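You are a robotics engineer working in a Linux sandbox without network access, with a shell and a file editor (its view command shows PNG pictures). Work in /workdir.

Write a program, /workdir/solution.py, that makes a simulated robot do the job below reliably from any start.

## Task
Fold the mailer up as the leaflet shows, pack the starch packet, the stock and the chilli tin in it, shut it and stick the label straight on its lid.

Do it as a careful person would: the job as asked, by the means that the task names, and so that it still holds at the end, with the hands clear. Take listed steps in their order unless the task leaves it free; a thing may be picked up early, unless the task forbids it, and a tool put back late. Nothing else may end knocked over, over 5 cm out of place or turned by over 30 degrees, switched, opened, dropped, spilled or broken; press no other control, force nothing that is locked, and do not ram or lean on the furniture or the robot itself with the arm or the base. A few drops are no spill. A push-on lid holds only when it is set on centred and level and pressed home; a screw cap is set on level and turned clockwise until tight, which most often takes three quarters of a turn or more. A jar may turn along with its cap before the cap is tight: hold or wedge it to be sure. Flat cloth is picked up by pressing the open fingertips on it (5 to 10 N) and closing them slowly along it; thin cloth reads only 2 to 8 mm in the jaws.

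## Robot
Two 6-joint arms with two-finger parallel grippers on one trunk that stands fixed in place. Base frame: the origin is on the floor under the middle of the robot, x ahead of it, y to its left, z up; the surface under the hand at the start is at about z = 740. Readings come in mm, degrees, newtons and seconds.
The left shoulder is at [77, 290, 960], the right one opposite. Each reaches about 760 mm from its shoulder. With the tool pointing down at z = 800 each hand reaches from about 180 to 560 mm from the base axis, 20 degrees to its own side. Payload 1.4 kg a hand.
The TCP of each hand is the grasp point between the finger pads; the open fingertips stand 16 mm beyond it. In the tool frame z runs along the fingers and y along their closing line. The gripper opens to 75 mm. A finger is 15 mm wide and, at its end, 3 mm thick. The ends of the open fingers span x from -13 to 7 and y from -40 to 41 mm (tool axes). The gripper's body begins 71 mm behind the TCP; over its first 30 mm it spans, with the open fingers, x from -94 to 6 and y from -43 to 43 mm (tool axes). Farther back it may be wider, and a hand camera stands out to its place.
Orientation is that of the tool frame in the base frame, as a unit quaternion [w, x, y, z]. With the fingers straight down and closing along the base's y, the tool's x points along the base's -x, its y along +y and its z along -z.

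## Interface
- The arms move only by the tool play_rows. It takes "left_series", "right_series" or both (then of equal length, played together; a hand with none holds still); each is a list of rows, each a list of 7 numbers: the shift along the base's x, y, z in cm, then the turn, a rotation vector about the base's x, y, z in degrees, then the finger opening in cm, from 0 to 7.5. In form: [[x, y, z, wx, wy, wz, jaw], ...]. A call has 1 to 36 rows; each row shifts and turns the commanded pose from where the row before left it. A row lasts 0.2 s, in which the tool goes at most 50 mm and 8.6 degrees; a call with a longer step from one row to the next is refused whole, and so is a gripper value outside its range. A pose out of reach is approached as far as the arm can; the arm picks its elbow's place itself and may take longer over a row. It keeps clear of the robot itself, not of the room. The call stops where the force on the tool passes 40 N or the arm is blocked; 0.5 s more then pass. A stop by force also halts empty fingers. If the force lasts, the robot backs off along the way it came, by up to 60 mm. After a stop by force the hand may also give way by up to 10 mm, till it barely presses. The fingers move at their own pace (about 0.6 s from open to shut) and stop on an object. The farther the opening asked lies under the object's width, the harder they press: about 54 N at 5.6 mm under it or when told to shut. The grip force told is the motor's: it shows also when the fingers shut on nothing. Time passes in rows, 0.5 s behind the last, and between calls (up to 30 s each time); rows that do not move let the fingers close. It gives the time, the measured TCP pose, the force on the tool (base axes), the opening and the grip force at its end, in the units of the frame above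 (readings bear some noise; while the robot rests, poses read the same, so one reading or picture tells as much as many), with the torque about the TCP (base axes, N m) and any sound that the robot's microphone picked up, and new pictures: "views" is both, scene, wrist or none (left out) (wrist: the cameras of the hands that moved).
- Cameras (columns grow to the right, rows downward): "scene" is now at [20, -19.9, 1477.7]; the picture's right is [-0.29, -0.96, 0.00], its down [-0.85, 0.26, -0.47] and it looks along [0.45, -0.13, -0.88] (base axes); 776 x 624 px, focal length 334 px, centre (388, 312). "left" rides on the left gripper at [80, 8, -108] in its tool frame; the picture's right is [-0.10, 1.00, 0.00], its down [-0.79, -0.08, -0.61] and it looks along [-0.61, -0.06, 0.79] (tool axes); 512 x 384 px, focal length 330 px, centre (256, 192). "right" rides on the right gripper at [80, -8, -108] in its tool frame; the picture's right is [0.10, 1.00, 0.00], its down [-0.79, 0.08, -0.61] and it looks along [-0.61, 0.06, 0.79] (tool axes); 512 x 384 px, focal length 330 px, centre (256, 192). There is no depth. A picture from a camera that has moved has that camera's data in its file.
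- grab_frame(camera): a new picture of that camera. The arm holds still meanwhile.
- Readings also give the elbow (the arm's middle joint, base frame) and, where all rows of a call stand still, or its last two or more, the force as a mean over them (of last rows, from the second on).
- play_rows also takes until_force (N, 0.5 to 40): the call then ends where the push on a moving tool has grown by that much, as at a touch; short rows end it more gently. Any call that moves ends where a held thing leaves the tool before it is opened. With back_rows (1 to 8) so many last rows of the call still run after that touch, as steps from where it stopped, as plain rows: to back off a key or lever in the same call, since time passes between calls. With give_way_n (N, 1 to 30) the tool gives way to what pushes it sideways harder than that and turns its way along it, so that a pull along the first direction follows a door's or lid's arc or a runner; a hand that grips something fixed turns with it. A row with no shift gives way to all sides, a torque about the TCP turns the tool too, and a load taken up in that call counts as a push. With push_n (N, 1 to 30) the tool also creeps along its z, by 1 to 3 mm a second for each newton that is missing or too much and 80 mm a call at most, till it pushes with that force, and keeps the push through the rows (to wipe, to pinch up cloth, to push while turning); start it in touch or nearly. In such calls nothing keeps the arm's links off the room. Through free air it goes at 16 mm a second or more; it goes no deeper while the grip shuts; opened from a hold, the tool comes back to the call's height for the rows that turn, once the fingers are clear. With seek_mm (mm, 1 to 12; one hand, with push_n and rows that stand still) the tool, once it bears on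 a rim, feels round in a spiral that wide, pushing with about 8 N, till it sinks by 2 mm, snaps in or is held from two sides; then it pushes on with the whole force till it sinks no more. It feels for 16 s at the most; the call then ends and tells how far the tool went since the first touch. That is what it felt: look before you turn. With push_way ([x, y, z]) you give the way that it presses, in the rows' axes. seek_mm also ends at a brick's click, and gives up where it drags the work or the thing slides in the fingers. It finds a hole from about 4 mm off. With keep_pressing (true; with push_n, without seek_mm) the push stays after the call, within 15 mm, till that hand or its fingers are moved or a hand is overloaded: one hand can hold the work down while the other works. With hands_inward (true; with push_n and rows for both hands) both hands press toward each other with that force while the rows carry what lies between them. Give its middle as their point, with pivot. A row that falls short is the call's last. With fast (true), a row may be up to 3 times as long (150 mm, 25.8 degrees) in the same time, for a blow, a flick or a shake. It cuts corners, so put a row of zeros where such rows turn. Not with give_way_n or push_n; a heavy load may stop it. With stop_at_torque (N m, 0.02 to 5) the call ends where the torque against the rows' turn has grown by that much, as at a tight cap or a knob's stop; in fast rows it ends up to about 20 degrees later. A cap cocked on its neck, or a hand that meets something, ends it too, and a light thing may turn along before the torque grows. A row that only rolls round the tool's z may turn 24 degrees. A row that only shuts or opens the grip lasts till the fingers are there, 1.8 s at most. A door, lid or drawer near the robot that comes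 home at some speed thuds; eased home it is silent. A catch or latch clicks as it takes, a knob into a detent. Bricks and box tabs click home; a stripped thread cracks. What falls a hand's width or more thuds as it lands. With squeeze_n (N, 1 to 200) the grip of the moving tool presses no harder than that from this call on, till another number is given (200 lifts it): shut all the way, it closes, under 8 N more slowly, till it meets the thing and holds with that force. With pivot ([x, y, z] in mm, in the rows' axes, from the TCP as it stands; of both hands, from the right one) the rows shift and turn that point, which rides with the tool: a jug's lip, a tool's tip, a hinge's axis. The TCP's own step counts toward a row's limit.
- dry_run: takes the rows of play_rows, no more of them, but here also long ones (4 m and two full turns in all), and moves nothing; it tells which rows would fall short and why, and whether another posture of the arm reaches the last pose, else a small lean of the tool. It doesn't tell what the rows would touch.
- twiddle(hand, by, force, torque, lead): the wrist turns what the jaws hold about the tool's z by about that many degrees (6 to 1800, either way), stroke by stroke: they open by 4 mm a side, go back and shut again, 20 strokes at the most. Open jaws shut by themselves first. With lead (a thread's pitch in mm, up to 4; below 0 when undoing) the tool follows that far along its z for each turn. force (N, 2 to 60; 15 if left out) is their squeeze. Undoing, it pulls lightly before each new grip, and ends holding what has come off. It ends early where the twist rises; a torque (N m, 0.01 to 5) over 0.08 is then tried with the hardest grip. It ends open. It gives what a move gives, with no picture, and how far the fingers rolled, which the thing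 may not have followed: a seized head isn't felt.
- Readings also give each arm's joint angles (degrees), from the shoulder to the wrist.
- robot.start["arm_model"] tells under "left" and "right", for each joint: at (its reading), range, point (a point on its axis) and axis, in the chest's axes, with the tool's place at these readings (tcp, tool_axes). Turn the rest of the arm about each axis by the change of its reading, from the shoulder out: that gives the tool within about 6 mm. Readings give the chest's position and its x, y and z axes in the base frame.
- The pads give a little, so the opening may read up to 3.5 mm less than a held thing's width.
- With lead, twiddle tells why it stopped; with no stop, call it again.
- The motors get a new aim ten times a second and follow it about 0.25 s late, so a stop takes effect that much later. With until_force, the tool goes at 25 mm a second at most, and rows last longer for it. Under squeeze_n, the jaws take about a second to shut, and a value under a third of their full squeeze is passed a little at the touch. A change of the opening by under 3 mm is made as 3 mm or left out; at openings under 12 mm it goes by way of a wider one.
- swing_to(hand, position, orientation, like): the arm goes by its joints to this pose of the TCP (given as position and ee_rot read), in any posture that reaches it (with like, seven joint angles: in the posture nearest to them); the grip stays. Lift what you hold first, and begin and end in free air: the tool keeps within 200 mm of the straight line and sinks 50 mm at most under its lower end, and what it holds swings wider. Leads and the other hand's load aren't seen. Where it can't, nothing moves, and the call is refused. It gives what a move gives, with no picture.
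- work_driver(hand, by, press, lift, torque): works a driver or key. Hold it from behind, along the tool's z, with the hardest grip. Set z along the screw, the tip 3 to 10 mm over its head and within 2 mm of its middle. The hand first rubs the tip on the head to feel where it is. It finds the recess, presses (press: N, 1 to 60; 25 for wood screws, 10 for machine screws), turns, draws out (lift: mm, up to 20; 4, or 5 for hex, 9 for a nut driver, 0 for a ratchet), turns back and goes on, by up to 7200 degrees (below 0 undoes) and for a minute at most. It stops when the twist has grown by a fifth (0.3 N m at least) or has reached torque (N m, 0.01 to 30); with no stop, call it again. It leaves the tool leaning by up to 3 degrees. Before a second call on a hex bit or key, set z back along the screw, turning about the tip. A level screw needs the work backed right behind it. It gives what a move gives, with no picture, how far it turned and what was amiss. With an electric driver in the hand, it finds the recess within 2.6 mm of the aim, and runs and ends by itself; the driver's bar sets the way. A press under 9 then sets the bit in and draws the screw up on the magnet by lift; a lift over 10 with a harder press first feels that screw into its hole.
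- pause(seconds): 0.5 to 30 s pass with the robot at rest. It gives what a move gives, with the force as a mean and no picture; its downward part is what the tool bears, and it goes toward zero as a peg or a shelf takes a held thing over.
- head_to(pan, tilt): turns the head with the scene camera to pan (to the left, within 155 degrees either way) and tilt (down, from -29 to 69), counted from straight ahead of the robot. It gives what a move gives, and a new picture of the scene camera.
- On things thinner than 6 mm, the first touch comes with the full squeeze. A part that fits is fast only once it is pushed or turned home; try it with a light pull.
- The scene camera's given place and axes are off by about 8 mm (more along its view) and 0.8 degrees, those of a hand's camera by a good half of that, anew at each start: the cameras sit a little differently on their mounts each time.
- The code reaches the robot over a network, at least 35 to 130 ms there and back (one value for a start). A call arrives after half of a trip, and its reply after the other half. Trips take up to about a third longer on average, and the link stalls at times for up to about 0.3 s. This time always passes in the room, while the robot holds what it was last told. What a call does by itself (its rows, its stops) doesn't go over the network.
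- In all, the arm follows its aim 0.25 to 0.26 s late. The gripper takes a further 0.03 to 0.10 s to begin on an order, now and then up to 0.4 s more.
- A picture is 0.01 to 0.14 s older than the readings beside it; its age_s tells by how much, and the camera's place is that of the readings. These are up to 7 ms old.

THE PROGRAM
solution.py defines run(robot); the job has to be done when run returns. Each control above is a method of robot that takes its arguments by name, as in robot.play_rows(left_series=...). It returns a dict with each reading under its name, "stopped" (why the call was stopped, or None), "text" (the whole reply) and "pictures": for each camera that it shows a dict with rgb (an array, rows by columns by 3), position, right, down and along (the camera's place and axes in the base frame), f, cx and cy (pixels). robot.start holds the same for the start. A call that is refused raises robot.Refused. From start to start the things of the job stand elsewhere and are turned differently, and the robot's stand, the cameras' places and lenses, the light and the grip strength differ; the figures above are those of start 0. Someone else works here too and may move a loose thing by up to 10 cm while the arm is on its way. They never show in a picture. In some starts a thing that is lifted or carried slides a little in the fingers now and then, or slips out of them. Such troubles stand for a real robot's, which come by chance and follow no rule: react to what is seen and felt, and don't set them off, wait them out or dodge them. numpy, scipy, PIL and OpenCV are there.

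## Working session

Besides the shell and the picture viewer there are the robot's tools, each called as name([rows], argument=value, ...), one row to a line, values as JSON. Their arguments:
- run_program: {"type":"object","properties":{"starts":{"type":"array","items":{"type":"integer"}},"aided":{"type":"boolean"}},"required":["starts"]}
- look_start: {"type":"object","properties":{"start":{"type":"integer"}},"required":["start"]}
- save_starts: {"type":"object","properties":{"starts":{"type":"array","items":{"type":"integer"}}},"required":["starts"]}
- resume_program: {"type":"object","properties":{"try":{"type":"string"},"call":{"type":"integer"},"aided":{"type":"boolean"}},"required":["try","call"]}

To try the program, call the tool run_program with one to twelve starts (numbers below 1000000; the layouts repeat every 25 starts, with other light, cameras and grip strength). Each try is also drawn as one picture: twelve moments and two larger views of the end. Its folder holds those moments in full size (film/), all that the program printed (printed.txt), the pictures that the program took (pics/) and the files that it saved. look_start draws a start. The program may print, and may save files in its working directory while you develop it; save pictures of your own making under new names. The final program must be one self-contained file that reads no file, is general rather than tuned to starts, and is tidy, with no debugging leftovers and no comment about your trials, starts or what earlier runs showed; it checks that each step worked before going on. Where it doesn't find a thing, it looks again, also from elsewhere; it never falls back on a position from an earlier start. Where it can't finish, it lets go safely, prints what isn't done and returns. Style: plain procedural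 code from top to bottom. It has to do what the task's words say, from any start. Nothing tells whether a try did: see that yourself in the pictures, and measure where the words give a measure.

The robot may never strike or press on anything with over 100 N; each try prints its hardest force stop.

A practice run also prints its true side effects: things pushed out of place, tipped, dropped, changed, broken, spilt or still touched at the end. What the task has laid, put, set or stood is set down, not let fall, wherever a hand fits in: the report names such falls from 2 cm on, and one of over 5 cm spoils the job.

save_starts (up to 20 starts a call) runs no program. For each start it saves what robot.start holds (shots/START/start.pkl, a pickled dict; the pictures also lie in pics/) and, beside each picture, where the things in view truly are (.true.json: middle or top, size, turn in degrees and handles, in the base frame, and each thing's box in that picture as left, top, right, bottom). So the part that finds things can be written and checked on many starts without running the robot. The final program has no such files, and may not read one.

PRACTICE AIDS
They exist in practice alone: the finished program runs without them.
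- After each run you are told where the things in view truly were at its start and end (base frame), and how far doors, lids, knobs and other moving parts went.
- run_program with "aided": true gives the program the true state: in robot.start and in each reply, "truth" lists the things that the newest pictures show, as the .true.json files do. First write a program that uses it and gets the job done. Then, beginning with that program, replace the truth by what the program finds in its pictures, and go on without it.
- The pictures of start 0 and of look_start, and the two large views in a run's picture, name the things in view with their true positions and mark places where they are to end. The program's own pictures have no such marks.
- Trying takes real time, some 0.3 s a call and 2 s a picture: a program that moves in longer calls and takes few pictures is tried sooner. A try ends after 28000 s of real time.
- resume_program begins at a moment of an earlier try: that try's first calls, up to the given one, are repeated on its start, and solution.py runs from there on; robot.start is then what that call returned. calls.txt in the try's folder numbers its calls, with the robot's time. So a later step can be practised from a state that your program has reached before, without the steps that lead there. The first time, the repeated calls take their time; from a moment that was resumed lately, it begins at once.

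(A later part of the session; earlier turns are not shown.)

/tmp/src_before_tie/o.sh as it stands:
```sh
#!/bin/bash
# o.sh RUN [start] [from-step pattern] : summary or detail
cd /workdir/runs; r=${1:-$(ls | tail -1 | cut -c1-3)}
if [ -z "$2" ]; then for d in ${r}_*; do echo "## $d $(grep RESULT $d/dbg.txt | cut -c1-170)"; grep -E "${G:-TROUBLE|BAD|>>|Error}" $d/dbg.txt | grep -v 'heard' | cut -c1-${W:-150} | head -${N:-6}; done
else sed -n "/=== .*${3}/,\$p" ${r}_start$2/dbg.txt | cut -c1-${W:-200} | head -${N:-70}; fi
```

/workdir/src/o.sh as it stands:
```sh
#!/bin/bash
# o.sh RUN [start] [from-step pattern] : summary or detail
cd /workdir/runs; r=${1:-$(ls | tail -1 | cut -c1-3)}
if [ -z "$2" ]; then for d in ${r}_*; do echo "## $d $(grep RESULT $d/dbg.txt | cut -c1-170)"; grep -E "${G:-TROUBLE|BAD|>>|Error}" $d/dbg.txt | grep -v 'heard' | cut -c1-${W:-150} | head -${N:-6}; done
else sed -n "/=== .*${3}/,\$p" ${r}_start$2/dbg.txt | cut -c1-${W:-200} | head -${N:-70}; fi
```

run_program(starts=[212,213,214,215,216,217,218,219,220,221,222,223], aided=true)

```text
start 212: the program ran to its end; ended at 976 s after 356 calls; force stops 0; side effects: none; picture: runs/096_start212/film.png
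truly, at the start (base frame, mm): mailer middle [379.0, 75.0, 741.0], turned -123.0 degrees; starch packet middle [370.0, 480.0, 754.0], turned -69.0 degrees; mailer inside top [382.0, 73.0, 743.0], turned -123.0 degrees; stock middle [455.0, 507.0, 754.0], turned -69.0 degrees; chilli tin middle [284.0, 452.0, 754.0], turned -72.0 degrees; label middle [334.0, -302.0, 815.0], turned -87.0 degrees; label feeder middle [369.0, -301.0, 777.0], turned -87.0 degrees; mailer right lid wing middle [472.0, -139.0, 741.0], turned to 0.0 degrees (shut 90.0, open 0.0); mailer right back ear middle [386.0, -93.0, 741.0], turned to 0.0 degrees (shut 90.0, open 0.0); mailer right inner wall middle [255.0, -117.0, 741.0], turned to 0.0 degrees (shut 90.0, open 0.0); mailer right wall top middle [276.0, -84.0, 741.0], turned to 0.0 degrees (shut 90.0, open 0.0); mailer right outer wall middle [298.0, -51.0, 741.0], turned to 0.0 degrees (shut 90.0, open 0.0); white goods tray middle [368.0, 479.0, 747.0], turned -72.0 degrees; mailer lid middle [542.0, -30.0, 741.0], turned to -0.0 degrees (shut 90.0, open 0.0); mailer tuck flap middle [620.0, -80.0, 741.0], turned to -0.0 degrees (shut 90.0, open 0.0); mailer back wall middle [461.0, 22.0, 741.0], turned to -0.0 degrees (shut 90.0, open 0.0)
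truly, at the end (base frame, mm): mailer middle [365.0, -17.0, 741.0], turned -62.0 degrees; label middle [367.0, -31.0, 814.0], turned -63.0 degrees; mailer left wall top middle [314.0, 81.0, 815.0], turned to 88.3 degrees (shut 90.0, open 0.0); mailer right wall top middle [417.0, -114.0, 815.0], turned to 89.9 degrees (shut 90.0, open 0.0); label feeder middle [369.0, -301.0, 777.0], turned -87.0 degrees; mailer left outer wall middle [312.0, 84.0, 778.0], turned to 89.6 degrees (shut 90.0, open 0.0); mailer right front ear middle [386.0, -130.0, 777.0], turned to 89.6 degrees (shut 90.0, open 0.0); mailer left lid wing middle [322.0, 69.0, 786.0], turned to 103.0 degrees (shut 90.0, open 0.0); mailer right outer wall middle [418.0, -117.0, 778.0], turned to 89.6 degrees (shut 90.0, open 0.0); mailer right lid wing middle [413.0, -104.0, 785.0], turned to 94.9 degrees (shut 90.0, open 0.0); mailer right inner wall middle [415.0, -111.0, 779.0], turned to 89.6 degrees (shut 90.0, open 0.0); mailer lid middle [366.0, -17.0, 812.0], turned to 91.3 degrees (shut 90.0, open 0.0); mailer front wall middle [311.0, -46.0, 778.0], turned to 89.4 degrees (shut 90.0, open 0.0); mailer tuck flap middle [313.0, -44.0, 777.0], turned to 88.3 degrees (shut 90.0, open 0.0); mailer back wall middle [419.0, 12.0, 778.0], turned to 90.9 degrees (shut 90.0, open 0.0); white goods tray middle [368.0, 479.0, 747.0], turned -72.0 degrees
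truly, parts that move: mailer right lid wing turns from 90 (shut) to 0 (open) degrees: 0 at the start, 0 to 172 on the way, 94.9 at the end; mailer right back ear turns from 90 (shut) to 0 (open) degrees: 0 at the start, -0.1 to 172 on the way, 89.5 at the end; mailer right inner wall turns from 90 (shut) to 0 (open) degrees: 0 at the start, -1.7 to 105.3 on the way, 89.6 at the end; mailer right wall top turns from 90 (shut) to 0 (open) degrees: 0 at the start, -2.2 to 98.2 on the way, 89.9 at the end; mailer right outer wall turns from 90 (shut) to 0 (open) degrees: 0 at the start, -0.1 to 90.3 on the way, 89.6 at the end; mailer lid turns from 90 (shut) to 0 (open) degrees: -0 at the start, -10.2 to 91.5 on the way, 91.3 at the end; mailer tuck flap turns from 90 (shut) to 0 (open) degrees: -0 at the start, -1.5 to 108.2 on the way, 88.3 at the end; mailer back wall turns from 90 (shut) to 0 (open) degrees: -0 at the start, -0.2 to 92.2 on the way, 90.9 at the end
DONE

start 213: the program ran to its end; ended at 894 s after 315 calls; force stops 0; side effects: none; picture: runs/096_start213/film.png
truly, at the start (base frame, mm): mailer middle [450.0, 161.0, 741.0], turned -61.0 degrees; starch packet middle [507.0, 504.0, 754.0], turned -91.0 degrees; mailer inside top [454.0, 163.0, 743.0], turned -61.0 degrees; stock middle [596.0, 498.0, 754.0], turned -91.0 degrees; chilli tin middle [416.0, 511.0, 754.0], turned -94.0 degrees; label middle [488.0, -295.0, 815.0], turned -103.0 degrees; label feeder middle [523.0, -303.0, 777.0], turned -103.0 degrees; mailer left inner wall middle [339.0, 362.0, 741.0], turned to 0.0 degrees (shut 90.0, open 0.0); mailer left wall top middle [358.0, 327.0, 741.0], turned to 0.0 degrees (shut 90.0, open 0.0); mailer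 left outer wall middle [378.0, 292.0, 741.0], turned to 0.0 degrees (shut 90.0, open 0.0); mailer left front ear middle [299.0, 235.0, 741.0], turned to -0.0 degrees (shut 90.0, open 0.0); mailer left back ear middle [468.0, 328.0, 741.0], turned to 0.0 degrees (shut 90.0, open 0.0); mailer right front ear middle [432.0, -6.0, 741.0], turned to -0.0 degrees (shut 90.0, open 0.0); mailer right inner wall middle [561.0, -39.0, 741.0], turned to 0.0 degrees (shut 90.0, open 0.0); white goods tray middle [504.0, 505.0, 747.0], turned -94.0 degrees; mailer right wall top middle [542.0, -5.0, 741.0], turned to 0.0 degrees (shut 90.0, open 0.0)
truly, at the end (base frame, mm): mailer middle [368.0, -17.0, 741.0], turned -63.0 degrees; label middle [376.0, -27.0, 814.0], turned -62.0 degrees; mailer left wall top middle [317.0, 81.0, 815.0], turned to 89.2 degrees (shut 90.0, open 0.0); mailer right wall top middle [419.0, -115.0, 814.0], turned to 90.6 degrees (shut 90.0, open 0.0); mailer right front ear middle [389.0, -131.0, 777.0], turned to 89.6 degrees (shut 90.0, open 0.0); mailer left outer wall middle [316.0, 84.0, 778.0], turned to 89.6 degrees (shut 90.0, open 0.0); mailer left lid wing middle [325.0, 68.0, 786.0], turned to 103.1 degrees (shut 90.0, open 0.0); mailer right outer wall middle [421.0, -118.0, 778.0], turned to 89.6 degrees (shut 90.0, open 0.0); mailer right lid wing middle [415.0, -104.0, 785.0], turned to 98.2 degrees (shut 90.0, open 0.0); mailer right inner wall middle [417.0, -112.0, 778.0], turned to 88.9 degrees (shut 90.0, open 0.0); label feeder middle [523.0, -303.0, 777.0], turned -103.0 degrees; mailer lid middle [369.0, -17.0, 812.0], turned to 91.2 degrees (shut 90.0, open 0.0); mailer front wall middle [313.0, -46.0, 778.0], turned to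 89.3 degrees (shut 90.0, open 0.0); mailer tuck flap middle [316.0, -44.0, 777.0], turned to 88.5 degrees (shut 90.0, open 0.0); mailer back wall middle [422.0, 11.0, 778.0], turned to 91.0 degrees (shut 90.0, open 0.0)
truly, parts that move: mailer left inner wall turns from 90 (shut) to 0 (open) degrees: 0 at the start, -3.8 to 113 on the way, 90.2 at the end; mailer left wall top turns from 90 (shut) to 0 (open) degrees: 0 at the start, -4.5 to 92.3 on the way, 89.2 at the end; mailer left outer wall turns from 90 (shut) to 0 (open) degrees: 0 at the start, -12 to 90.4 on the way, 89.6 at the end; mailer left front ear turns from 90 (shut) to 0 (open) degrees: -0 at the start, -78.8 to 164.6 on the way, 89.6 at the end; mailer left back ear turns from 90 (shut) to 0 (open) degrees: 0 at the start, 0 to 172 on the way, 89.5 at the end; mailer right front ear turns from 90 (shut) to 0 (open) degrees: -0 at the start, -78.8 to 165.4 on the way, 89.6 at the end; mailer right inner wall turns from 90 (shut) to 0 (open) degrees: 0 at the start, -1.6 to 104.7 on the way, 88.9 at the end; mailer right wall top turns from 90 (shut) to 0 (open) degrees: 0 at the start, -2.1 to 98.5 on the way, 90.6 at the end
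DONE

start 214: the program ran to its end; ended at 916 s after 326 calls; force stops 0; side effects: none; picture: runs/096_start214/film.png
truly, at the start (base frame, mm): mailer middle [416.0, 91.0, 741.0], turned -74.0 degrees; starch packet middle [448.0, 485.0, 754.0], turned -95.0 degrees; mailer inside top [420.0, 93.0, 743.0], turned -74.0 degrees; stock middle [537.0, 473.0, 754.0], turned -95.0 degrees; chilli tin middle [358.0, 498.0, 754.0], turned -98.0 degrees; label middle [460.0, -298.0, 815.0], turned -54.0 degrees; label feeder middle [489.0, -278.0, 777.0], turned -54.0 degrees; mailer right inner wall middle [481.0, -128.0, 741.0], turned to 0.0 degrees (shut 90.0, open 0.0); mailer right wall top middle [470.0, -91.0, 741.0], turned to 0.0 degrees (shut 90.0, open 0.0); mailer right front ear middle [363.0, -68.0, 741.0], turned to -0.0 degrees (shut 90.0, open 0.0); mailer right outer wall middle [459.0, -52.0, 741.0], turned to 0.0 degrees (shut 90.0, open 0.0); mailer right back ear middle [548.0, -13.0, 741.0], turned to 0.0 degrees (shut 90.0, open 0.0); white goods tray middle [445.0, 486.0, 747.0], turned -98.0 degrees; mailer left inner wall middle [351.0, 311.0, 741.0], turned to 0.0 degrees (shut 90.0, open 0.0); mailer front wall middle [323.0, 64.0, 741.0], turned to 0.0 degrees (shut 90.0, open 0.0); mailer left wall top middle [363.0, 274.0, 741.0], turned to 0.0 degrees (shut 90.0, open 0.0)
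truly, at the end (base frame, mm): mailer middle [367.0, -18.0, 741.0], turned -61.0 degrees; label middle [366.0, -27.0, 814.0], turned -61.0 degrees; mailer left wall top middle [314.0, 79.0, 815.0], turned to 89.7 degrees (shut 90.0, open 0.0); mailer right wall top middle [421.0, -114.0, 814.0], turned to 91.0 degrees (shut 90.0, open 0.0); mailer right front ear middle [391.0, -130.0, 777.0], turned to 89.6 degrees (shut 90.0, open 0.0); mailer left outer wall middle [312.0, 82.0, 778.0], turned to 89.6 degrees (shut 90.0, open 0.0); label feeder middle [489.0, -278.0, 777.0], turned -54.0 degrees; mailer left lid wing middle [322.0, 67.0, 786.0], turned to 103.1 degrees (shut 90.0, open 0.0); mailer right outer wall middle [423.0, -117.0, 778.0], turned to 89.6 degrees (shut 90.0, open 0.0); mailer right lid wing middle [417.0, -105.0, 785.0], turned to 92.6 degrees (shut 90.0, open 0.0); mailer right inner wall middle [419.0, -111.0, 778.0], turned to 88.5 degrees (shut 90.0, open 0.0); mailer lid middle [368.0, -17.0, 812.0], turned to 91.2 degrees (shut 90.0, open 0.0); mailer front wall middle [313.0, -48.0, 778.0], turned to 89.3 degrees (shut 90.0, open 0.0); mailer tuck flap middle [316.0, -46.0, 777.0], turned to 88.5 degrees (shut 90.0, open 0.0); mailer back wall middle [420.0, 12.0, 778.0], turned to 91.0 degrees (shut 90.0, open 0.0); white goods tray middle [445.0, 486.0, 747.0], turned -98.0 degrees
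truly, parts that move: mailer right inner wall turns from 90 (shut) to 0 (open) degrees: 0 at the start, -1.8 to 108.8 on the way, 88.5 at the end; mailer right wall top turns from 90 (shut) to 0 (open) degrees: 0 at the start, -2.2 to 98.4 on the way, 91 at the end; mailer right front ear turns from 90 (shut) to 0 (open) degrees: -0 at the start, -78.6 to 163.9 on the way, 89.6 at the end; mailer right outer wall turns from 90 (shut) to 0 (open) degrees: 0 at the start, 0 to 90.3 on the way, 89.6 at the end; mailer right back ear turns from 90 (shut) to 0 (open) degrees: 0 at the start, 0 to 172 on the way, 89.5 at the end; mailer left inner wall turns from 90 (shut) to 0 (open) degrees: 0 at the start, -2.5 to 110.3 on the way, 89.7 at the end; mailer front wall turns from 90 (shut) to 0 (open) degrees: 0 at the start, -0.1 to 161.7 on the way, 89.3 at the end; mailer left wall top turns from 90 (shut) to 0 (open) degrees: 0 at the start, -3 to 98.3 on the way, 89.7 at the end
DONE

start 215: the program ran to its end; ended at 874 s after 310 calls; force stops 0; side effects: none; picture: runs/096_start215/film.png
truly, at the start (base frame, mm): mailer middle [419.0, 127.0, 741.0], turned -137.0 degrees; starch packet middle [442.0, 412.0, 754.0], turned -68.0 degrees; mailer inside top [422.0, 124.0, 743.0], turned -137.0 degrees; stock middle [527.0, 440.0, 754.0], turned -68.0 degrees; chilli tin middle [356.0, 382.0, 754.0], turned -71.0 degrees; label middle [435.0, -371.0, 815.0], turned -95.0 degrees; label feeder middle [470.0, -374.0, 777.0], turned -95.0 degrees; mailer right lid wing middle [455.0, -104.0, 741.0], turned to 0.0 degrees (shut 90.0, open 0.0); mailer right back ear middle [383.0, -37.0, 741.0], turned to 0.0 degrees (shut 90.0,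 open 0.0); mailer tuck flap middle [613.0, -85.0, 741.0], turned to -0.0 degrees (shut 90.0, open 0.0); mailer right inner wall middle [250.0, -28.0, 741.0], turned to 0.0 degrees (shut 90.0, open 0.0); mailer lid middle [551.0, -16.0, 741.0], turned to -0.0 degrees (shut 90.0, open 0.0); mailer right wall top middle [279.0, -2.0, 741.0], turned to 0.0 degrees (shut 90.0, open 0.0); mailer right outer wall middle [309.0, 25.0, 741.0], turned to -0.0 degrees (shut 90.0, open 0.0); white goods tray middle [440.0, 411.0, 747.0], turned -71.0 degrees; mailer back wall middle [485.0, 55.0, 741.0], turned to -0.0 degrees (shut 90.0, open 0.0)
truly, at the end (base frame, mm): mailer middle [369.0, -12.0, 741.0], turned -63.0 degrees; label middle [376.0, -25.0, 814.0], turned -63.0 degrees; mailer left wall top middle [320.0, 86.0, 815.0], turned to 89.0 degrees (shut 90.0, open 0.0); mailer right wall top middle [418.0, -111.0, 815.0], turned to 90.1 degrees (shut 90.0, open 0.0); mailer right front ear middle [388.0, -126.0, 777.0], turned to 89.6 degrees (shut 90.0, open 0.0); mailer left outer wall middle [318.0, 89.0, 778.0], turned to 89.6 degrees (shut 90.0, open 0.0); mailer left front ear middle [289.0, 71.0, 777.0], turned to 89.6 degrees (shut 90.0, open 0.0); mailer left lid wing middle [327.0, 74.0, 786.0], turned to 103.1 degrees (shut 90.0, open 0.0); mailer right outer wall middle [420.0, -114.0, 778.0], turned to 89.6 degrees (shut 90.0, open 0.0); mailer right lid wing middle [414.0, -99.0, 785.0], turned to 98.6 degrees (shut 90.0, open 0.0); mailer right inner wall middle [417.0, -107.0, 779.0], turned to 89.4 degrees (shut 90.0, open 0.0); label feeder middle [470.0, -374.0, 777.0], turned -95.0 degrees; mailer lid middle [369.0, -12.0, 812.0], turned to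 91.2 degrees (shut 90.0, open 0.0); mailer front wall middle [314.0, -40.0, 778.0], turned to 89.3 degrees (shut 90.0, open 0.0); mailer tuck flap middle [316.0, -39.0, 777.0], turned to 88.5 degrees (shut 90.0, open 0.0); mailer back wall middle [424.0, 15.0, 778.0], turned to 91.0 degrees (shut 90.0, open 0.0)
truly, parts that move: mailer right lid wing turns from 90 (shut) to 0 (open) degrees: 0 at the start, 0 to 172 on the way, 98.6 at the end; mailer right back ear turns from 90 (shut) to 0 (open) degrees: 0 at the start, -0.1 to 172 on the way, 89.6 at the end; mailer tuck flap turns from 90 (shut) to 0 (open) degrees: -0 at the start, -1.5 to 109.2 on the way, 88.5 at the end; mailer right inner wall turns from 90 (shut) to 0 (open) degrees: 0 at the start, -1.7 to 107.2 on the way, 89.4 at the end; mailer lid turns from 90 (shut) to 0 (open) degrees: -0 at the start, -10.4 to 91.2 on the way, 91.2 at the end; mailer right wall top turns from 90 (shut) to 0 (open) degrees: 0 at the start, -2.1 to 99.8 on the way, 90.1 at the end; mailer right outer wall turns from 90 (shut) to 0 (open) degrees: -0 at the start, -0.1 to 90.3 on the way, 89.6 at the end; mailer back wall turns from 90 (shut) to 0 (open) degrees: -0 at the start, -0.1 to 92.2 on the way, 91 at the end
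DONE

start 216: the program ran to its end; ended at 845 s after 304 calls; force stops 0; side effects: none; picture: runs/096_start216/film.png
truly, at the start (base frame, mm): mailer middle [349.0, -95.0, 741.0], turned -67.0 degrees; starch packet middle [443.0, 329.0, 754.0], turned -92.0 degrees; mailer inside top [353.0, -93.0, 743.0], turned -67.0 degrees; stock middle [532.0, 322.0, 754.0], turned -92.0 degrees; chilli tin middle [353.0, 337.0, 754.0], turned -95.0 degrees; label middle [351.0, -449.0, 815.0], turned -116.0 degrees; mailer front wall middle [259.0, -133.0, 741.0], turned to 0.0 degrees (shut 90.0, open 0.0); mailer left front ear middle [207.0, -5.0, 741.0], turned to -0.0 degrees (shut 90.0, open 0.0); mailer left outer wall middle [291.0, 43.0, 741.0], turned to 0.0 degrees (shut 90.0, open 0.0); mailer left wall top middle [276.0, 80.0, 741.0], turned to 0.0 degrees (shut 90.0, open 0.0); mailer right front ear middle [314.0, -259.0, 741.0], turned to -0.0 degrees (shut 90.0, open 0.0); mailer back wall middle [440.0, -57.0, 741.0], turned to -0.0 degrees (shut 90.0, open 0.0); mailer left back ear middle [385.0, 70.0, 741.0], turned to 0.0 degrees (shut 90.0, open 0.0); mailer left inner wall middle [260.0, 116.0, 741.0], turned to 0.0 degrees (shut 90.0, open 0.0); mailer right outer wall middle [408.0, -233.0, 741.0], turned to 0.0 degrees (shut 90.0, open 0.0); white goods tray middle [440.0, 330.0, 747.0], turned -95.0 degrees
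truly, at the end (base frame, mm): mailer middle [366.0, -20.0, 741.0], turned -62.0 degrees; label middle [370.0, -34.0, 814.0], turned -62.0 degrees; mailer left wall top middle [315.0, 77.0, 815.0], turned to 87.8 degrees (shut 90.0, open 0.0); mailer right wall top middle [417.0, -118.0, 814.0], turned to 90.4 degrees (shut 90.0, open 0.0); mailer right front ear middle [386.0, -134.0, 777.0], turned to 89.6 degrees (shut 90.0, open 0.0); mailer left outer wall middle [313.0, 80.0, 778.0], turned to 89.6 degrees (shut 90.0, open 0.0); mailer right outer wall middle [418.0, -121.0, 778.0], turned to 89.6 degrees (shut 90.0, open 0.0); mailer left lid wing middle [322.0, 65.0, 786.0], turned to 103.1 degrees (shut 90.0, open 0.0); mailer right lid wing middle [413.0, -108.0, 785.0], turned to 94.7 degrees (shut 90.0, open 0.0); mailer right inner wall middle [415.0, -115.0, 778.0], turned to 89.1 degrees (shut 90.0, open 0.0); mailer lid middle [366.0, -20.0, 812.0], turned to 91.2 degrees (shut 90.0, open 0.0); mailer front wall middle [311.0, -49.0, 778.0], turned to 89.3 degrees (shut 90.0, open 0.0); mailer tuck flap middle [314.0, -48.0, 777.0], turned to 88.5 degrees (shut 90.0, open 0.0); label feeder middle [383.0, -464.0, 777.0], turned -116.0 degrees; mailer back wall middle [420.0, 8.0, 778.0], turned to 91.0 degrees (shut 90.0, open 0.0); white goods tray middle [440.0, 330.0, 747.0], turned -95.0 degrees
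truly, parts that move: mailer front wall turns from 90 (shut) to 0 (open) degrees: 0 at the start, 0 to 161.9 on the way, 89.3 at the end; mailer left front ear turns from 90 (shut) to 0 (open) degrees: -0 at the start, -78.8 to 164.1 on the way, 89.6 at the end; mailer left outer wall turns from 90 (shut) to 0 (open) degrees: 0 at the start, -11.8 to 90.4 on the way, 89.6 at the end; mailer left wall top turns from 90 (shut) to 0 (open) degrees: 0 at the start, -4.5 to 93 on the way, 87.8 at the end; mailer right front ear turns from 90 (shut) to 0 (open) degrees: -0 at the start, -78.8 to 164.3 on the way, 89.6 at the end; mailer back wall turns from 90 (shut) to 0 (open) degrees: -0 at the start, -0 to 92.2 on the way, 91 at the end; mailer left back ear turns from 90 (shut) to 0 (open) degrees: 0 at the start, 0 to 172 on the way, 89.5 at the end; mailer left inner wall turns from 90 (shut) to 0 (open) degrees: 0 at the start, -3.8 to 112.5 on the way, 91.6 at the end
DONE

start 217: the program ran to its end; ended at 852 s after 311 calls; force stops 0; side effects: none; picture: runs/096_start217/film.png
truly, at the start (base frame, mm): mailer middle [344.0, 32.0, 741.0], turned -62.0 degrees; starch packet middle [403.0, 409.0, 754.0], turned -92.0 degrees; mailer inside top [347.0, 33.0, 743.0], turned -62.0 degrees; stock middle [491.0, 401.0, 754.0], turned -92.0 degrees; chilli tin middle [312.0, 417.0, 754.0], turned -95.0 degrees; label middle [376.0, -357.0, 815.0], turned -73.0 degrees; mailer front wall middle [258.0, -15.0, 741.0], turned to 0.0 degrees (shut 90.0, open 0.0); mailer left inner wall middle [235.0, 233.0, 741.0], turned to 0.0 degrees (shut 90.0, open 0.0); mailer left wall top middle [254.0, 199.0, 741.0], turned to 0.0 degrees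 (shut 90.0, open 0.0); mailer right front ear middle [324.0, -135.0, 741.0], turned to -0.0 degrees (shut 90.0, open 0.0); mailer left outer wall middle [273.0, 164.0, 741.0], turned to 0.0 degrees (shut 90.0, open 0.0); mailer left back ear middle [364.0, 199.0, 741.0], turned to 0.0 degrees (shut 90.0, open 0.0); mailer left front ear middle [193.0, 107.0, 741.0], turned to -0.0 degrees (shut 90.0, open 0.0); mailer right outer wall middle [415.0, -100.0, 741.0], turned to 0.0 degrees (shut 90.0, open 0.0); white goods tray middle [400.0, 409.0, 747.0], turned -95.0 degrees; mailer back wall middle [430.0, 78.0, 741.0], turned to -0.0 degrees (shut 90.0, open 0.0)
truly, at the end (base frame, mm): mailer middle [369.0, -20.0, 741.0], turned -62.0 degrees; label middle [376.0, -28.0, 814.0], turned -61.0 degrees; mailer left wall top middle [317.0, 77.0, 815.0], turned to 88.0 degrees (shut 90.0, open 0.0); mailer right wall top middle [421.0, -117.0, 815.0], turned to 89.8 degrees (shut 90.0, open 0.0); mailer right front ear middle [391.0, -133.0, 777.0], turned to 89.6 degrees (shut 90.0, open 0.0); label feeder middle [409.0, -347.0, 777.0], turned -73.0 degrees; mailer left outer wall middle [315.0, 80.0, 778.0], turned to 89.6 degrees (shut 90.0, open 0.0); mailer right outer wall middle [423.0, -120.0, 778.0], turned to 89.6 degrees (shut 90.0, open 0.0); mailer right lid wing middle [417.0, -105.0, 785.0], turned to 98.2 degrees (shut 90.0, open 0.0); mailer left lid wing middle [325.0, 65.0, 786.0], turned to 103.1 degrees (shut 90.0, open 0.0); mailer right inner wall middle [419.0, -113.0, 779.0], turned to 89.6 degrees (shut 90.0, open 0.0); mailer lid middle [369.0, -20.0, 812.0], turned to 91.2 degrees (shut 90.0, open 0.0); mailer front wall middle [315.0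, -49.0, 778.0], turned to 89.3 degrees (shut 90.0, open 0.0); mailer tuck flap middle [317.0, -48.0, 777.0], turned to 88.4 degrees (shut 90.0, open 0.0); mailer back wall middle [423.0, 9.0, 778.0], turned to 91.0 degrees (shut 90.0, open 0.0); white goods tray middle [399.0, 409.0, 747.0], turned -95.0 degrees
truly, parts that move: mailer front wall turns from 90 (shut) to 0 (open) degrees: 0 at the start, 0 to 161.6 on the way, 89.3 at the end; mailer left inner wall turns from 90 (shut) to 0 (open) degrees: 0 at the start, -4 to 111.4 on the way, 91.4 at the end; mailer left wall top turns from 90 (shut) to 0 (open) degrees: 0 at the start, -4.7 to 90.7 on the way, 88 at the end; mailer right front ear turns from 90 (shut) to 0 (open) degrees: -0 at the start, -78.3 to 164.1 on the way, 89.6 at the end; mailer left outer wall turns from 90 (shut) to 0 (open) degrees: 0 at the start, -12.3 to 90.4 on the way, 89.6 at the end; mailer left back ear turns from 90 (shut) to 0 (open) degrees: 0 at the start, 0 to 172 on the way, 89.5 at the end; mailer left front ear turns from 90 (shut) to 0 (open) degrees: -0 at the start, -78.3 to 164.6 on the way, 89.6 at the end; mailer right outer wall turns from 90 (shut) to 0 (open) degrees: 0 at the start, 0 to 90.3 on the way, 89.6 at the end
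DONE

start 218: the program ran to its end; ended at 882 s after 312 calls; force stops 0; side effects: none; picture: runs/096_start218/film.png
truly, at the start (base frame, mm): mailer middle [418.0, 9.0, 741.0], turned -58.0 degrees; starch packet middle [446.0, 361.0, 754.0], turned -82.0 degrees; mailer inside top [422.0, 11.0, 743.0], turned -58.0 degrees; stock middle [535.0, 369.0, 754.0], turned -82.0 degrees; chilli tin middle [356.0, 354.0, 754.0], turned -85.0 degrees; label middle [349.0, -400.0, 815.0], turned -88.0 degrees; mailer front wall middle [336.0, -43.0, 741.0], turned to 0.0 degrees (shut 90.0, open 0.0); mailer left front ear middle [263.0, 74.0, 741.0], turned to -0.0 degrees (shut 90.0, open 0.0); mailer right front ear middle [410.0, -159.0, 741.0], turned to -0.0 degrees (shut 90.0, open 0.0); mailer left outer wall middle [339.0, 136.0, 741.0], turned to 0.0 degrees (shut 90.0, open 0.0); mailer right outer wall middle [498.0, -118.0, 741.0], turned to 0.0 degrees (shut 90.0, open 0.0); mailer left wall top middle [318.0, 170.0, 741.0], turned to 0.0 degrees (shut 90.0, open 0.0); white goods tray middle [443.0, 361.0, 747.0], turned -85.0 degrees; mailer right wall top middle [519.0, -152.0, 741.0], turned to 0.0 degrees (shut 90.0, open 0.0); mailer back wall middle [502.0, 61.0, 741.0], turned to -0.0 degrees (shut 90.0, open 0.0); mailer left inner wall middle [297.0, 203.0, 741.0], turned to 0.0 degrees (shut 90.0, open 0.0)
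truly, at the end (base frame, mm): mailer middle [367.0, -19.0, 741.0], turned -62.0 degrees; label middle [375.0, -31.0, 814.0], turned -61.0 degrees; mailer left wall top middle [315.0, 77.0, 815.0], turned to 88.0 degrees (shut 90.0, open 0.0); mailer right wall top middle [420.0, -116.0, 814.0], turned to 91.1 degrees (shut 90.0, open 0.0); mailer right front ear middle [390.0, -133.0, 777.0], turned to 89.6 degrees (shut 90.0, open 0.0); mailer left outer wall middle [313.0, 80.0, 778.0], turned to 89.6 degrees (shut 90.0, open 0.0); mailer right outer wall middle [421.0, -119.0, 778.0], turned to 89.6 degrees (shut 90.0, open 0.0); mailer left lid wing middle [323.0, 65.0, 786.0], turned to 103.1 degrees (shut 90.0, open 0.0); mailer right lid wing middle [416.0, -106.0, 785.0], turned to 95.7 degrees (shut 90.0, open 0.0); mailer right inner wall middle [418.0, -113.0, 778.0], turned to 88.3 degrees (shut 90.0, open 0.0); label feeder middle [384.0, -398.0, 777.0], turned -88.0 degrees; mailer lid middle [368.0, -19.0, 812.0], turned to 91.2 degrees (shut 90.0, open 0.0); mailer front wall middle [313.0, -49.0, 778.0], turned to 89.3 degrees (shut 90.0, open 0.0); mailer tuck flap middle [315.0, -48.0, 777.0], turned to 88.5 degrees (shut 90.0, open 0.0); mailer back wall middle [421.0, 9.0, 778.0], turned to 91.0 degrees (shut 90.0, open 0.0); white goods tray middle [442.0, 361.0, 747.0], turned -85.0 degrees
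truly, parts that move: mailer front wall turns from 90 (shut) to 0 (open) degrees: 0 at the start, 0 to 161.4 on the way, 89.3 at the end; mailer left front ear turns from 90 (shut) to 0 (open) degrees: -0 at the start, -77.5 to 164.7 on the way, 89.6 at the end; mailer right front ear turns from 90 (shut) to 0 (open) degrees: -0 at the start, -77.5 to 164.4 on the way, 89.6 at the end; mailer left outer wall turns from 90 (shut) to 0 (open) degrees: 0 at the start, -12.2 to 90.4 on the way, 89.6 at the end; mailer right outer wall turns from 90 (shut) to 0 (open) degrees: 0 at the start, 0 to 90.4 on the way, 89.6 at the end; mailer left wall top turns from 90 (shut) to 0 (open) degrees: 0 at the start, -4.8 to 92.1 on the way, 88 at the end; mailer right wall top turns from 90 (shut) to 0 (open) degrees: 0 at the start, -2.4 to 99.6 on the way, 91.1 at the end; mailer back wall turns from 90 (shut) to 0 (open) degrees: -0 at the start, -0 to 92.2 on the way, 91 at the end
DONE

start 219: the program ran to its end; ended at 920 s after 326 calls; force stops 0; side effects: none; picture: runs/096_start219/film.png
truly, at the start (base frame, mm): mailer middle [397.0, 27.0, 741.0], turned -59.0 degrees; starch packet middle [446.0, 482.0, 754.0], turned -75.0 degrees; mailer inside top [400.0, 29.0, 743.0], turned -59.0 degrees; stock middle [533.0, 501.0, 754.0], turned -75.0 degrees; chilli tin middle [357.0, 463.0, 754.0], turned -78.0 degrees; label middle [409.0, -362.0, 815.0], turned -101.0 degrees; label feeder middle [444.0, -369.0, 777.0], turned -101.0 degrees; mailer right front ear middle [384.0, -141.0, 741.0], turned to -0.0 degrees (shut 90.0, open 0.0); mailer right inner wall middle [514.0, -170.0, 741.0], turned to 0.0 degrees (shut 90.0, open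 0.0); mailer right wall top middle [494.0, -136.0, 741.0], turned to 0.0 degrees (shut 90.0, open 0.0); mailer right outer wall middle [474.0, -102.0, 741.0], turned to 0.0 degrees (shut 90.0, open 0.0); mailer front wall middle [313.0, -23.0, 741.0], turned to 0.0 degrees (shut 90.0, open 0.0); mailer right back ear middle [550.0, -42.0, 741.0], turned to 0.0 degrees (shut 90.0, open 0.0); white goods tray middle [443.0, 481.0, 747.0], turned -78.0 degrees; mailer back wall middle [481.0, 77.0, 741.0], turned to -0.0 degrees (shut 90.0, open 0.0); mailer right lid wing middle [630.0, 15.0, 741.0], turned to 0.0 degrees (shut 90.0, open 0.0)
truly, at the end (base frame, mm): mailer middle [366.0, -21.0, 741.0], turned -64.0 degrees; label middle [371.0, -32.0, 814.0], turned -63.0 degrees; mailer left wall top middle [318.0, 78.0, 815.0], turned to 88.5 degrees (shut 90.0, open 0.0); mailer right wall top middle [414.0, -120.0, 814.0], turned to 91.8 degrees (shut 90.0, open 0.0); mailer right front ear middle [383.0, -135.0, 777.0], turned to 89.6 degrees (shut 90.0, open 0.0); mailer left outer wall middle [316.0, 81.0, 778.0], turned to 89.6 degrees (shut 90.0, open 0.0); mailer left front ear middle [287.0, 63.0, 777.0], turned to 89.6 degrees (shut 90.0, open 0.0); mailer right outer wall middle [416.0, -123.0, 778.0], turned to 89.6 degrees (shut 90.0, open 0.0); mailer left lid wing middle [325.0, 65.0, 786.0], turned to 103.1 degrees (shut 90.0, open 0.0); mailer right lid wing middle [410.0, -109.0, 785.0], turned to 98.5 degrees (shut 90.0, open 0.0); mailer right inner wall middle [412.0, -117.0, 778.0], turned to 87.6 degrees (shut 90.0, open 0.0); label feeder middle [444.0, -369.0, 777.0], turned -101.0 degrees; mailer lid middle [366.0, -21.0, 812.0], turned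 to 91.2 degrees (shut 90.0, open 0.0); mailer front wall middle [310.0, -48.0, 778.0], turned to 89.3 degrees (shut 90.0, open 0.0); mailer tuck flap middle [313.0, -47.0, 777.0], turned to 88.5 degrees (shut 90.0, open 0.0); mailer back wall middle [421.0, 5.0, 778.0], turned to 91.0 degrees (shut 90.0, open 0.0)
truly, parts that move: mailer right front ear turns from 90 (shut) to 0 (open) degrees: -0 at the start, -78.8 to 165.3 on the way, 89.6 at the end; mailer right inner wall turns from 90 (shut) to 0 (open) degrees: 0 at the start, -1.8 to 108.6 on the way, 87.6 at the end; mailer right wall top turns from 90 (shut) to 0 (open) degrees: 0 at the start, -2.3 to 99.7 on the way, 91.8 at the end; mailer right outer wall turns from 90 (shut) to 0 (open) degrees: 0 at the start, -0.1 to 90.3 on the way, 89.6 at the end; mailer front wall turns from 90 (shut) to 0 (open) degrees: 0 at the start, 0 to 162 on the way, 89.3 at the end; mailer right back ear turns from 90 (shut) to 0 (open) degrees: 0 at the start, -0.1 to 172 on the way, 89.5 at the end; mailer back wall turns from 90 (shut) to 0 (open) degrees: -0 at the start, -0.3 to 92.2 on the way, 91 at the end; mailer right lid wing turns from 90 (shut) to 0 (open) degrees: 0 at the start, 0 to 172 on the way, 98.5 at the end
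DONE

start 220: the program ran to its end; ended at 826 s after 295 calls; force stops 0; side effects: none; picture: runs/096_start220/film.png
truly, at the start (base frame, mm): mailer middle [296.0, 20.0, 741.0], turned -92.0 degrees; starch packet middle [381.0, 365.0, 754.0], turned -100.0 degrees; mailer inside top [300.0, 20.0, 743.0], turned -92.0 degrees; stock middle [467.0, 344.0, 754.0], turned -100.0 degrees; chilli tin middle [292.0, 386.0, 754.0], turned -103.0 degrees; label middle [332.0, -421.0, 815.0], turned -76.0 degrees; mailer left inner wall middle [305.0, 249.0, 741.0], turned to 0.0 degrees (shut 90.0, open 0.0); mailer left wall top middle [303.0, 210.0, 741.0], turned to 0.0 degrees (shut 90.0, open 0.0); mailer left outer wall middle [302.0, 170.0, 741.0], turned to 0.0 degrees (shut 90.0, open 0.0); mailer right outer wall middle [290.0, -130.0, 741.0], turned to 0.0 degrees (shut 90.0, open 0.0); mailer right front ear middle [194.0, -114.0, 741.0], turned to -0.0 degrees (shut 90.0, open 0.0); mailer front wall middle [198.0, 24.0, 741.0], turned to 0.0 degrees (shut 90.0, open 0.0); mailer right wall top middle [288.0, -170.0, 741.0], turned to 0.0 degrees (shut 90.0, open 0.0); mailer left front ear middle [205.0, 161.0, 741.0], turned to -0.0 degrees (shut 90.0, open 0.0); mailer left back ear middle [398.0, 154.0, 741.0], turned to 0.0 degrees (shut 90.0, open 0.0); mailer right back ear middle [387.0, -122.0, 741.0], turned to 0.0 degrees (shut 90.0, open 0.0)
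truly, at the end (base frame, mm): mailer middle [368.0, -19.0, 741.0], turned -63.0 degrees; label middle [377.0, -29.0, 814.0], turned -63.0 degrees; mailer left wall top middle [319.0, 80.0, 815.0], turned to 88.6 degrees (shut 90.0, open 0.0); mailer right wall top middle [418.0, -117.0, 814.0], turned to 90.5 degrees (shut 90.0, open 0.0); mailer right front ear middle [387.0, -132.0, 777.0], turned to 89.6 degrees (shut 90.0, open 0.0); mailer left outer wall middle [318.0, 83.0, 778.0], turned to 89.6 degrees (shut 90.0, open 0.0); mailer left front ear middle [289.0, 65.0, 777.0], turned to 89.6 degrees (shut 90.0, open 0.0); mailer left lid wing middle [327.0, 68.0, 786.0], turned to 103.1 degrees (shut 90.0, open 0.0); mailer right outer wall middle [419.0, -120.0, 778.0], turned to 89.6 degrees (shut 90.0, open 0.0); mailer right lid wing middle [414.0, -107.0, 785.0], turned to 94.3 degrees (shut 90.0, open 0.0); mailer right inner wall middle [416.0, -114.0, 778.0], turned to 89.0 degrees (shut 90.0, open 0.0); label feeder middle [366.0, -412.0, 777.0], turned -76.0 degrees; mailer lid middle [369.0, -18.0, 812.0], turned to 91.2 degrees (shut 90.0, open 0.0); mailer front wall middle [313.0, -46.0, 778.0], turned to 89.3 degrees (shut 90.0, open 0.0); mailer tuck flap middle [316.0, -45.0, 777.0], turned to 88.5 degrees (shut 90.0, open 0.0); mailer back wall middle [423.0, 9.0, 778.0], turned to 91.0 degrees (shut 90.0, open 0.0)
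truly, parts that move: mailer left inner wall turns from 90 (shut) to 0 (open) degrees: 0 at the start, -3.1 to 111 on the way, 90.8 at the end; mailer left wall top turns from 90 (shut) to 0 (open) degrees: 0 at the start, -3.7 to 96.3 on the way, 88.6 at the end; mailer left outer wall turns from 90 (shut) to 0 (open) degrees: 0 at the start, -10.1 to 90.3 on the way, 89.6 at the end; mailer right outer wall turns from 90 (shut) to 0 (open) degrees: 0 at the start, 0 to 90.3 on the way, 89.6 at the end; mailer right front ear turns from 90 (shut) to 0 (open) degrees: -0 at the start, -78.7 to 165 on the way, 89.6 at the end; mailer front wall turns from 90 (shut) to 0 (open) degrees: 0 at the start, 0 to 161.7 on the way, 89.3 at the end; mailer right wall top turns from 90 (shut) to 0 (open) degrees: 0 at the start, -2.4 to 98.1 on the way, 90.5 at the end; mailer left front ear turns from 90 (shut) to 0 (open) degrees: -0 at the start, -78.7 to 164.8 on the way, 89.6 at the end
DONE

start 221: the program ran to its end; ended at 842 s after 299 calls; force stops 0; side effects: none; picture: runs/096_start221/film.png
truly, at the start (base frame, mm): mailer middle [322.0, 75.0, 741.0], turned -80.0 degrees; starch packet middle [390.0, 477.0, 754.0], turned -94.0 degrees; mailer inside top [326.0, 75.0, 743.0], turned -80.0 degrees; stock middle [478.0, 465.0, 754.0], turned -94.0 degrees; chilli tin middle [299.0, 488.0, 754.0], turned -97.0 degrees; label middle [344.0, -311.0, 815.0], turned -73.0 degrees; label feeder middle [378.0, -301.0, 777.0], turned -73.0 degrees; mailer right inner wall middle [361.0, -151.0, 741.0], turned to 0.0 degrees (shut 90.0, open 0.0); mailer right wall top middle [354.0, -113.0, 741.0], turned to 0.0 degrees (shut 90.0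, open 0.0); mailer right outer wall middle [347.0, -73.0, 741.0], turned to 0.0 degrees (shut 90.0, open 0.0); mailer right back ear middle [440.0, -45.0, 741.0], turned to 0.0 degrees (shut 90.0, open 0.0); mailer right front ear middle [250.0, -77.0, 741.0], turned to -0.0 degrees (shut 90.0, open 0.0); mailer right lid wing middle [536.0, -20.0, 741.0], turned to 0.0 degrees (shut 90.0, open 0.0); white goods tray middle [387.0, 477.0, 747.0], turned -97.0 degrees; mailer left inner wall middle [283.0, 300.0, 741.0], turned to 0.0 degrees (shut 90.0, open 0.0); mailer left wall top middle [290.0, 262.0, 741.0], turned to 0.0 degrees (shut 90.0, open 0.0)
truly, at the end (base frame, mm): mailer middle [370.0, -18.0, 741.0], turned -61.0 degrees; label middle [374.0, -29.0, 814.0], turned -60.0 degrees; mailer left wall top middle [316.0, 78.0, 815.0], turned to 89.1 degrees (shut 90.0, open 0.0); label feeder middle [377.0, -301.0, 777.0], turned -74.0 degrees; mailer right wall top middle [423.0, -114.0, 815.0], turned to 90.2 degrees (shut 90.0, open 0.0); mailer left outer wall middle [314.0, 81.0, 778.0], turned to 89.6 degrees (shut 90.0, open 0.0); mailer right front ear middle [393.0, -131.0, 777.0], turned to 89.6 degrees (shut 90.0, open 0.0); mailer left lid wing middle [324.0, 66.0, 786.0], turned to 103.1 degrees (shut 90.0, open 0.0); mailer right outer wall middle [425.0, -117.0, 778.0], turned to 89.6 degrees (shut 90.0, open 0.0); mailer right lid wing middle [418.0, -103.0, 785.0], turned to 98.4 degrees (shut 90.0, open 0.0); mailer right inner wall middle [421.0, -111.0, 779.0], turned to 89.3 degrees (shut 90.0, open 0.0); mailer lid middle [370.0, -18.0, 812.0], turned to 91.3 degrees (shut 90.0, open 0.0); mailer front wall middle [316.0, -48.0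, 778.0], turned to 89.4 degrees (shut 90.0, open 0.0); mailer tuck flap middle [318.0, -47.0, 777.0], turned to 88.3 degrees (shut 90.0, open 0.0); mailer back wall middle [423.0, 11.0, 778.0], turned to 90.9 degrees (shut 90.0, open 0.0); white goods tray middle [386.0, 477.0, 747.0], turned -97.0 degrees
truly, parts that move: mailer right inner wall turns from 90 (shut) to 0 (open) degrees: 0 at the start, -1.7 to 105.4 on the way, 89.3 at the end; mailer right wall top turns from 90 (shut) to 0 (open) degrees: 0 at the start, -2.2 to 99.8 on the way, 90.2 at the end; mailer right outer wall turns from 90 (shut) to 0 (open) degrees: 0 at the start, 0 to 90.3 on the way, 89.6 at the end; mailer right back ear turns from 90 (shut) to 0 (open) degrees: 0 at the start, -0.1 to 172 on the way, 89.5 at the end; mailer right front ear turns from 90 (shut) to 0 (open) degrees: -0 at the start, -78.8 to 163.6 on the way, 89.6 at the end; mailer right lid wing turns from 90 (shut) to 0 (open) degrees: 0 at the start, -1.1 to 172 on the way, 98.4 at the end; mailer left inner wall turns from 90 (shut) to 0 (open) degrees: 0 at the start, -3.9 to 109.3 on the way, 90.3 at the end; mailer left wall top turns from 90 (shut) to 0 (open) degrees: 0 at the start, -4.6 to 98.4 on the way, 89.1 at the end
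DONE

start 222: the program ran to its end; ended at 865 s after 311 calls; force stops 0; side effects: none; picture: runs/096_start222/film.png
truly, at the start (base frame, mm): mailer middle [441.0, -88.0, 742.0], turned -122.0 degrees; starch packet middle [425.0, 324.0, 754.0], turned -82.0 degrees; mailer inside top [445.0, -91.0, 743.0], turned -122.0 degrees; stock middle [514.0, 332.0, 754.0], turned -82.0 degrees; chilli tin middle [334.0, 316.0, 754.0], turned -85.0 degrees; label middle [342.0, -419.0, 815.0], turned -86.0 degrees; label feeder middle [377.0, -416.0, 777.0], turned -86.0 degrees; mailer right inner wall middle [320.0, -283.0, 742.0], turned to 0.0 degrees (shut 90.0, open 0.0); mailer right wall top middle [341.0, -250.0, 742.0], turned to -0.0 degrees (shut 90.0, open 0.0); mailer right outer wall middle [362.0, -216.0, 742.0], turned to -0.0 degrees (shut 90.0, open 0.0); white goods tray middle [422.0, 324.0, 747.0], turned -85.0 degrees; mailer right back ear middle [451.0, -256.0, 742.0], turned to -0.0 degrees (shut 90.0, open 0.0); mailer right front ear middle [286.0, -154.0, 742.0], turned to -0.0 degrees (shut 90.0, open 0.0); mailer right lid wing middle [538.0, -301.0, 742.0], turned to 0.0 degrees (shut 90.0, open 0.0)
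truly, at the end (base frame, mm): mailer middle [369.0, -22.0, 741.0], turned -63.0 degrees; label middle [370.0, -34.0, 814.0], turned -61.0 degrees; mailer left wall top middle [319.0, 76.0, 815.0], turned to 88.0 degrees (shut 90.0, open 0.0); mailer right wall top middle [419.0, -120.0, 815.0], turned to 90.2 degrees (shut 90.0, open 0.0); mailer right front ear middle [388.0, -136.0, 777.0], turned to 89.6 degrees (shut 90.0, open 0.0); mailer left outer wall middle [317.0, 79.0, 778.0], turned to 89.6 degrees (shut 90.0, open 0.0); mailer right outer wall middle [420.0, -123.0, 778.0], turned to 89.6 degrees (shut 90.0, open 0.0); mailer right lid wing middle [414.0, -109.0, 785.0], turned to 98.4 degrees (shut 90.0, open 0.0); mailer right inner wall middle [417.0, -117.0, 779.0], turned to 89.2 degrees (shut 90.0, open 0.0); mailer left lid wing middle [326.0, 64.0, 786.0], turned to 103.1 degrees (shut 90.0, open 0.0); label feeder middle [377.0, -416.0, 777.0], turned -86.0 degrees; mailer lid middle [369.0, -22.0, 812.0], turned to 91.2 degrees (shut 90.0, open 0.0); mailer front wall middle [313.0, -50.0, 778.0], turned to 89.3 degrees (shut 90.0, open 0.0); mailer tuck flap middle [316.0, -49.0, 777.0], turned to 88.5 degrees (shut 90.0, open 0.0); mailer back wall middle [423.0, 5.0, 778.0], turned to 91.0 degrees (shut 90.0, open 0.0); white goods tray middle [422.0, 324.0, 747.0], turned -85.0 degrees
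truly, parts that move: mailer right inner wall turns from 90 (shut) to 0 (open) degrees: 0 at the start, -1.9 to 109 on the way, 89.2 at the end; mailer right wall top turns from 90 (shut) to 0 (open) degrees: -0 at the start, -2.3 to 99.7 on the way, 90.2 at the end; mailer right outer wall turns from 90 (shut) to 0 (open) degrees: -0 at the start, -0.1 to 90.3 on the way, 89.6 at the end; mailer right back ear turns from 90 (shut) to 0 (open) degrees: -0 at the start, -0 to 172 on the way, 89.5 at the end; mailer right front ear turns from 90 (shut) to 0 (open) degrees: -0 at the start, -72.9 to 165.1 on the way, 89.6 at the end; mailer right lid wing turns from 90 (shut) to 0 (open) degrees: 0 at the start, -0.9 to 172 on the way, 98.4 at the end; mailer back wall turns from 90 (shut) to 0 (open) degrees: -0 at the start, -0.1 to 92.2 on the way, 91 at the end; mailer left front ear turns from 90 (shut) to 0 (open) degrees: -0 at the start, -72.9 to 164.1 on the way, 89.6 at the end
DONE

start 223: the program ran to its end; ended at 935 s after 341 calls; force stops 0; side effects: none; picture: runs/096_start223/film.png
truly, at the start (base frame, mm): mailer middle [347.0, 99.0, 741.0], turned -96.0 degrees; starch packet middle [423.0, 454.0, 754.0], turned -90.0 degrees; mailer inside top [351.0, 98.0, 743.0], turned -96.0 degrees; stock middle [512.0, 449.0, 754.0], turned -90.0 degrees; chilli tin middle [332.0, 460.0, 754.0], turned -93.0 degrees; label middle [359.0, -351.0, 815.0], turned -77.0 degrees; label feeder middle [394.0, -343.0, 777.0], turned -77.0 degrees; mailer right inner wall middle [325.0, -129.0, 741.0], turned to 0.0 degrees (shut 90.0, open 0.0); mailer right wall top middle [329.0, -90.0, 741.0], turned to 0.0 degrees (shut 90.0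, open 0.0); mailer left inner wall middle [369.0, 327.0, 741.0], turned to 0.0 degrees (shut 90.0, open 0.0); mailer left wall top middle [365.0, 288.0, 741.0], turned to 0.0 degrees (shut 90.0, open 0.0); mailer left front ear middle [264.0, 245.0, 741.0], turned to -0.0 degrees (shut 90.0, open 0.0); mailer left outer wall middle [362.0, 248.0, 741.0], turned to 0.0 degrees (shut 90.0, open 0.0); mailer right back ear middle [430.0, -48.0, 741.0], turned to 0.0 degrees (shut 90.0, open 0.0); mailer right outer wall middle [332.0, -51.0, 741.0], turned to 0.0 degrees (shut 90.0, open 0.0); white goods tray middle [420.0, 454.0, 747.0], turned -93.0 degrees
truly, at the end (base frame, mm): mailer middle [374.0, -15.0, 741.0], turned -58.0 degrees; label middle [382.0, -22.0, 814.0], turned -57.0 degrees; mailer left wall top middle [315.0, 79.0, 815.0], turned to 88.8 degrees (shut 90.0, open 0.0); mailer right wall top middle [432.0, -108.0, 815.0], turned to 89.3 degrees (shut 90.0, open 0.0); mailer right front ear middle [403.0, -126.0, 777.0], turned to 89.6 degrees (shut 90.0, open 0.0); mailer left outer wall middle [314.0, 81.0, 778.0], turned to 89.6 degrees (shut 90.0, open 0.0); label feeder middle [393.0, -343.0, 777.0], turned -77.0 degrees; mailer right outer wall middle [434.0, -111.0, 778.0], turned to 89.6 degrees (shut 90.0, open 0.0); mailer left lid wing middle [324.0, 67.0, 786.0], turned to 103.1 degrees (shut 90.0, open 0.0); mailer right lid wing middle [427.0, -97.0, 785.0], turned to 98.2 degrees (shut 90.0, open 0.0); mailer right inner wall middle [430.0, -105.0, 779.0], turned to 90.1 degrees (shut 90.0, open 0.0); mailer lid middle [374.0, -15.0, 812.0], turned to 91.3 degrees (shut 90.0, open 0.0); mailer front wall middle [321.0, -48.0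, 778.0], turned to 89.5 degrees (shut 90.0, open 0.0); mailer tuck flap middle [324.0, -46.0, 777.0], turned to 88.3 degrees (shut 90.0, open 0.0); mailer back wall middle [426.0, 17.0, 778.0], turned to 90.9 degrees (shut 90.0, open 0.0); white goods tray middle [419.0, 455.0, 747.0], turned -93.0 degrees
truly, parts that move: mailer right inner wall turns from 90 (shut) to 0 (open) degrees: 0 at the start, -1.9 to 110.1 on the way, 90.1 at the end; mailer right wall top turns from 90 (shut) to 0 (open) degrees: 0 at the start, -2.3 to 98.5 on the way, 89.3 at the end; mailer left inner wall turns from 90 (shut) to 0 (open) degrees: 0 at the start, -4.5 to 113.3 on the way, 90.6 at the end; mailer left wall top turns from 90 (shut) to 0 (open) degrees: 0 at the start, -5.2 to 96.3 on the way, 88.8 at the end; mailer left front ear turns from 90 (shut) to 0 (open) degrees: -0 at the start, -78.2 to 162.7 on the way, 89.5 at the end; mailer left outer wall turns from 90 (shut) to 0 (open) degrees: 0 at the start, -13.2 to 90.3 on the way, 89.6 at the end; mailer right back ear turns from 90 (shut) to 0 (open) degrees: 0 at the start, 0 to 172 on the way, 89.5 at the end; mailer right outer wall turns from 90 (shut) to 0 (open) degrees: 0 at the start, -0.1 to 90.3 on the way, 89.6 at the end
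DONE
```

```bash
cd /workdir; cp -r src /tmp/src_096; G=TROUBLE N=8 W=170 src/o.sh 096
```

```text
## 096_start212 RESULT DONE
   TROUBLE fold the right back ear: a back ear does not fold
   TROUBLE bend the tuck flap: the tuck flap does not bend
   TROUBLE bend the tuck flap: the tuck flap does not bend
   TROUBLE bend the tuck flap: the fingers missed the tuck flap
## 096_start213 RESULT DONE
## 096_start214 RESULT DONE
   TROUBLE pack the stock: the stock has been moved
   TROUBLE bend the tuck flap: the tuck flap does not bend
## 096_start215 RESULT DONE
## 096_start216 RESULT DONE
## 096_start217 RESULT DONE
## 096_start218 RESULT DONE
## 096_start219 RESULT DONE
   TROUBLE fold the right back ear: a back ear does not fold
## 096_start220 RESULT DONE
## 096_start221 RESULT DONE
## 096_start222 RESULT DONE
## 096_start223 RESULT DONE
   TROUBLE raise the front wall: a pose is out of reach
```

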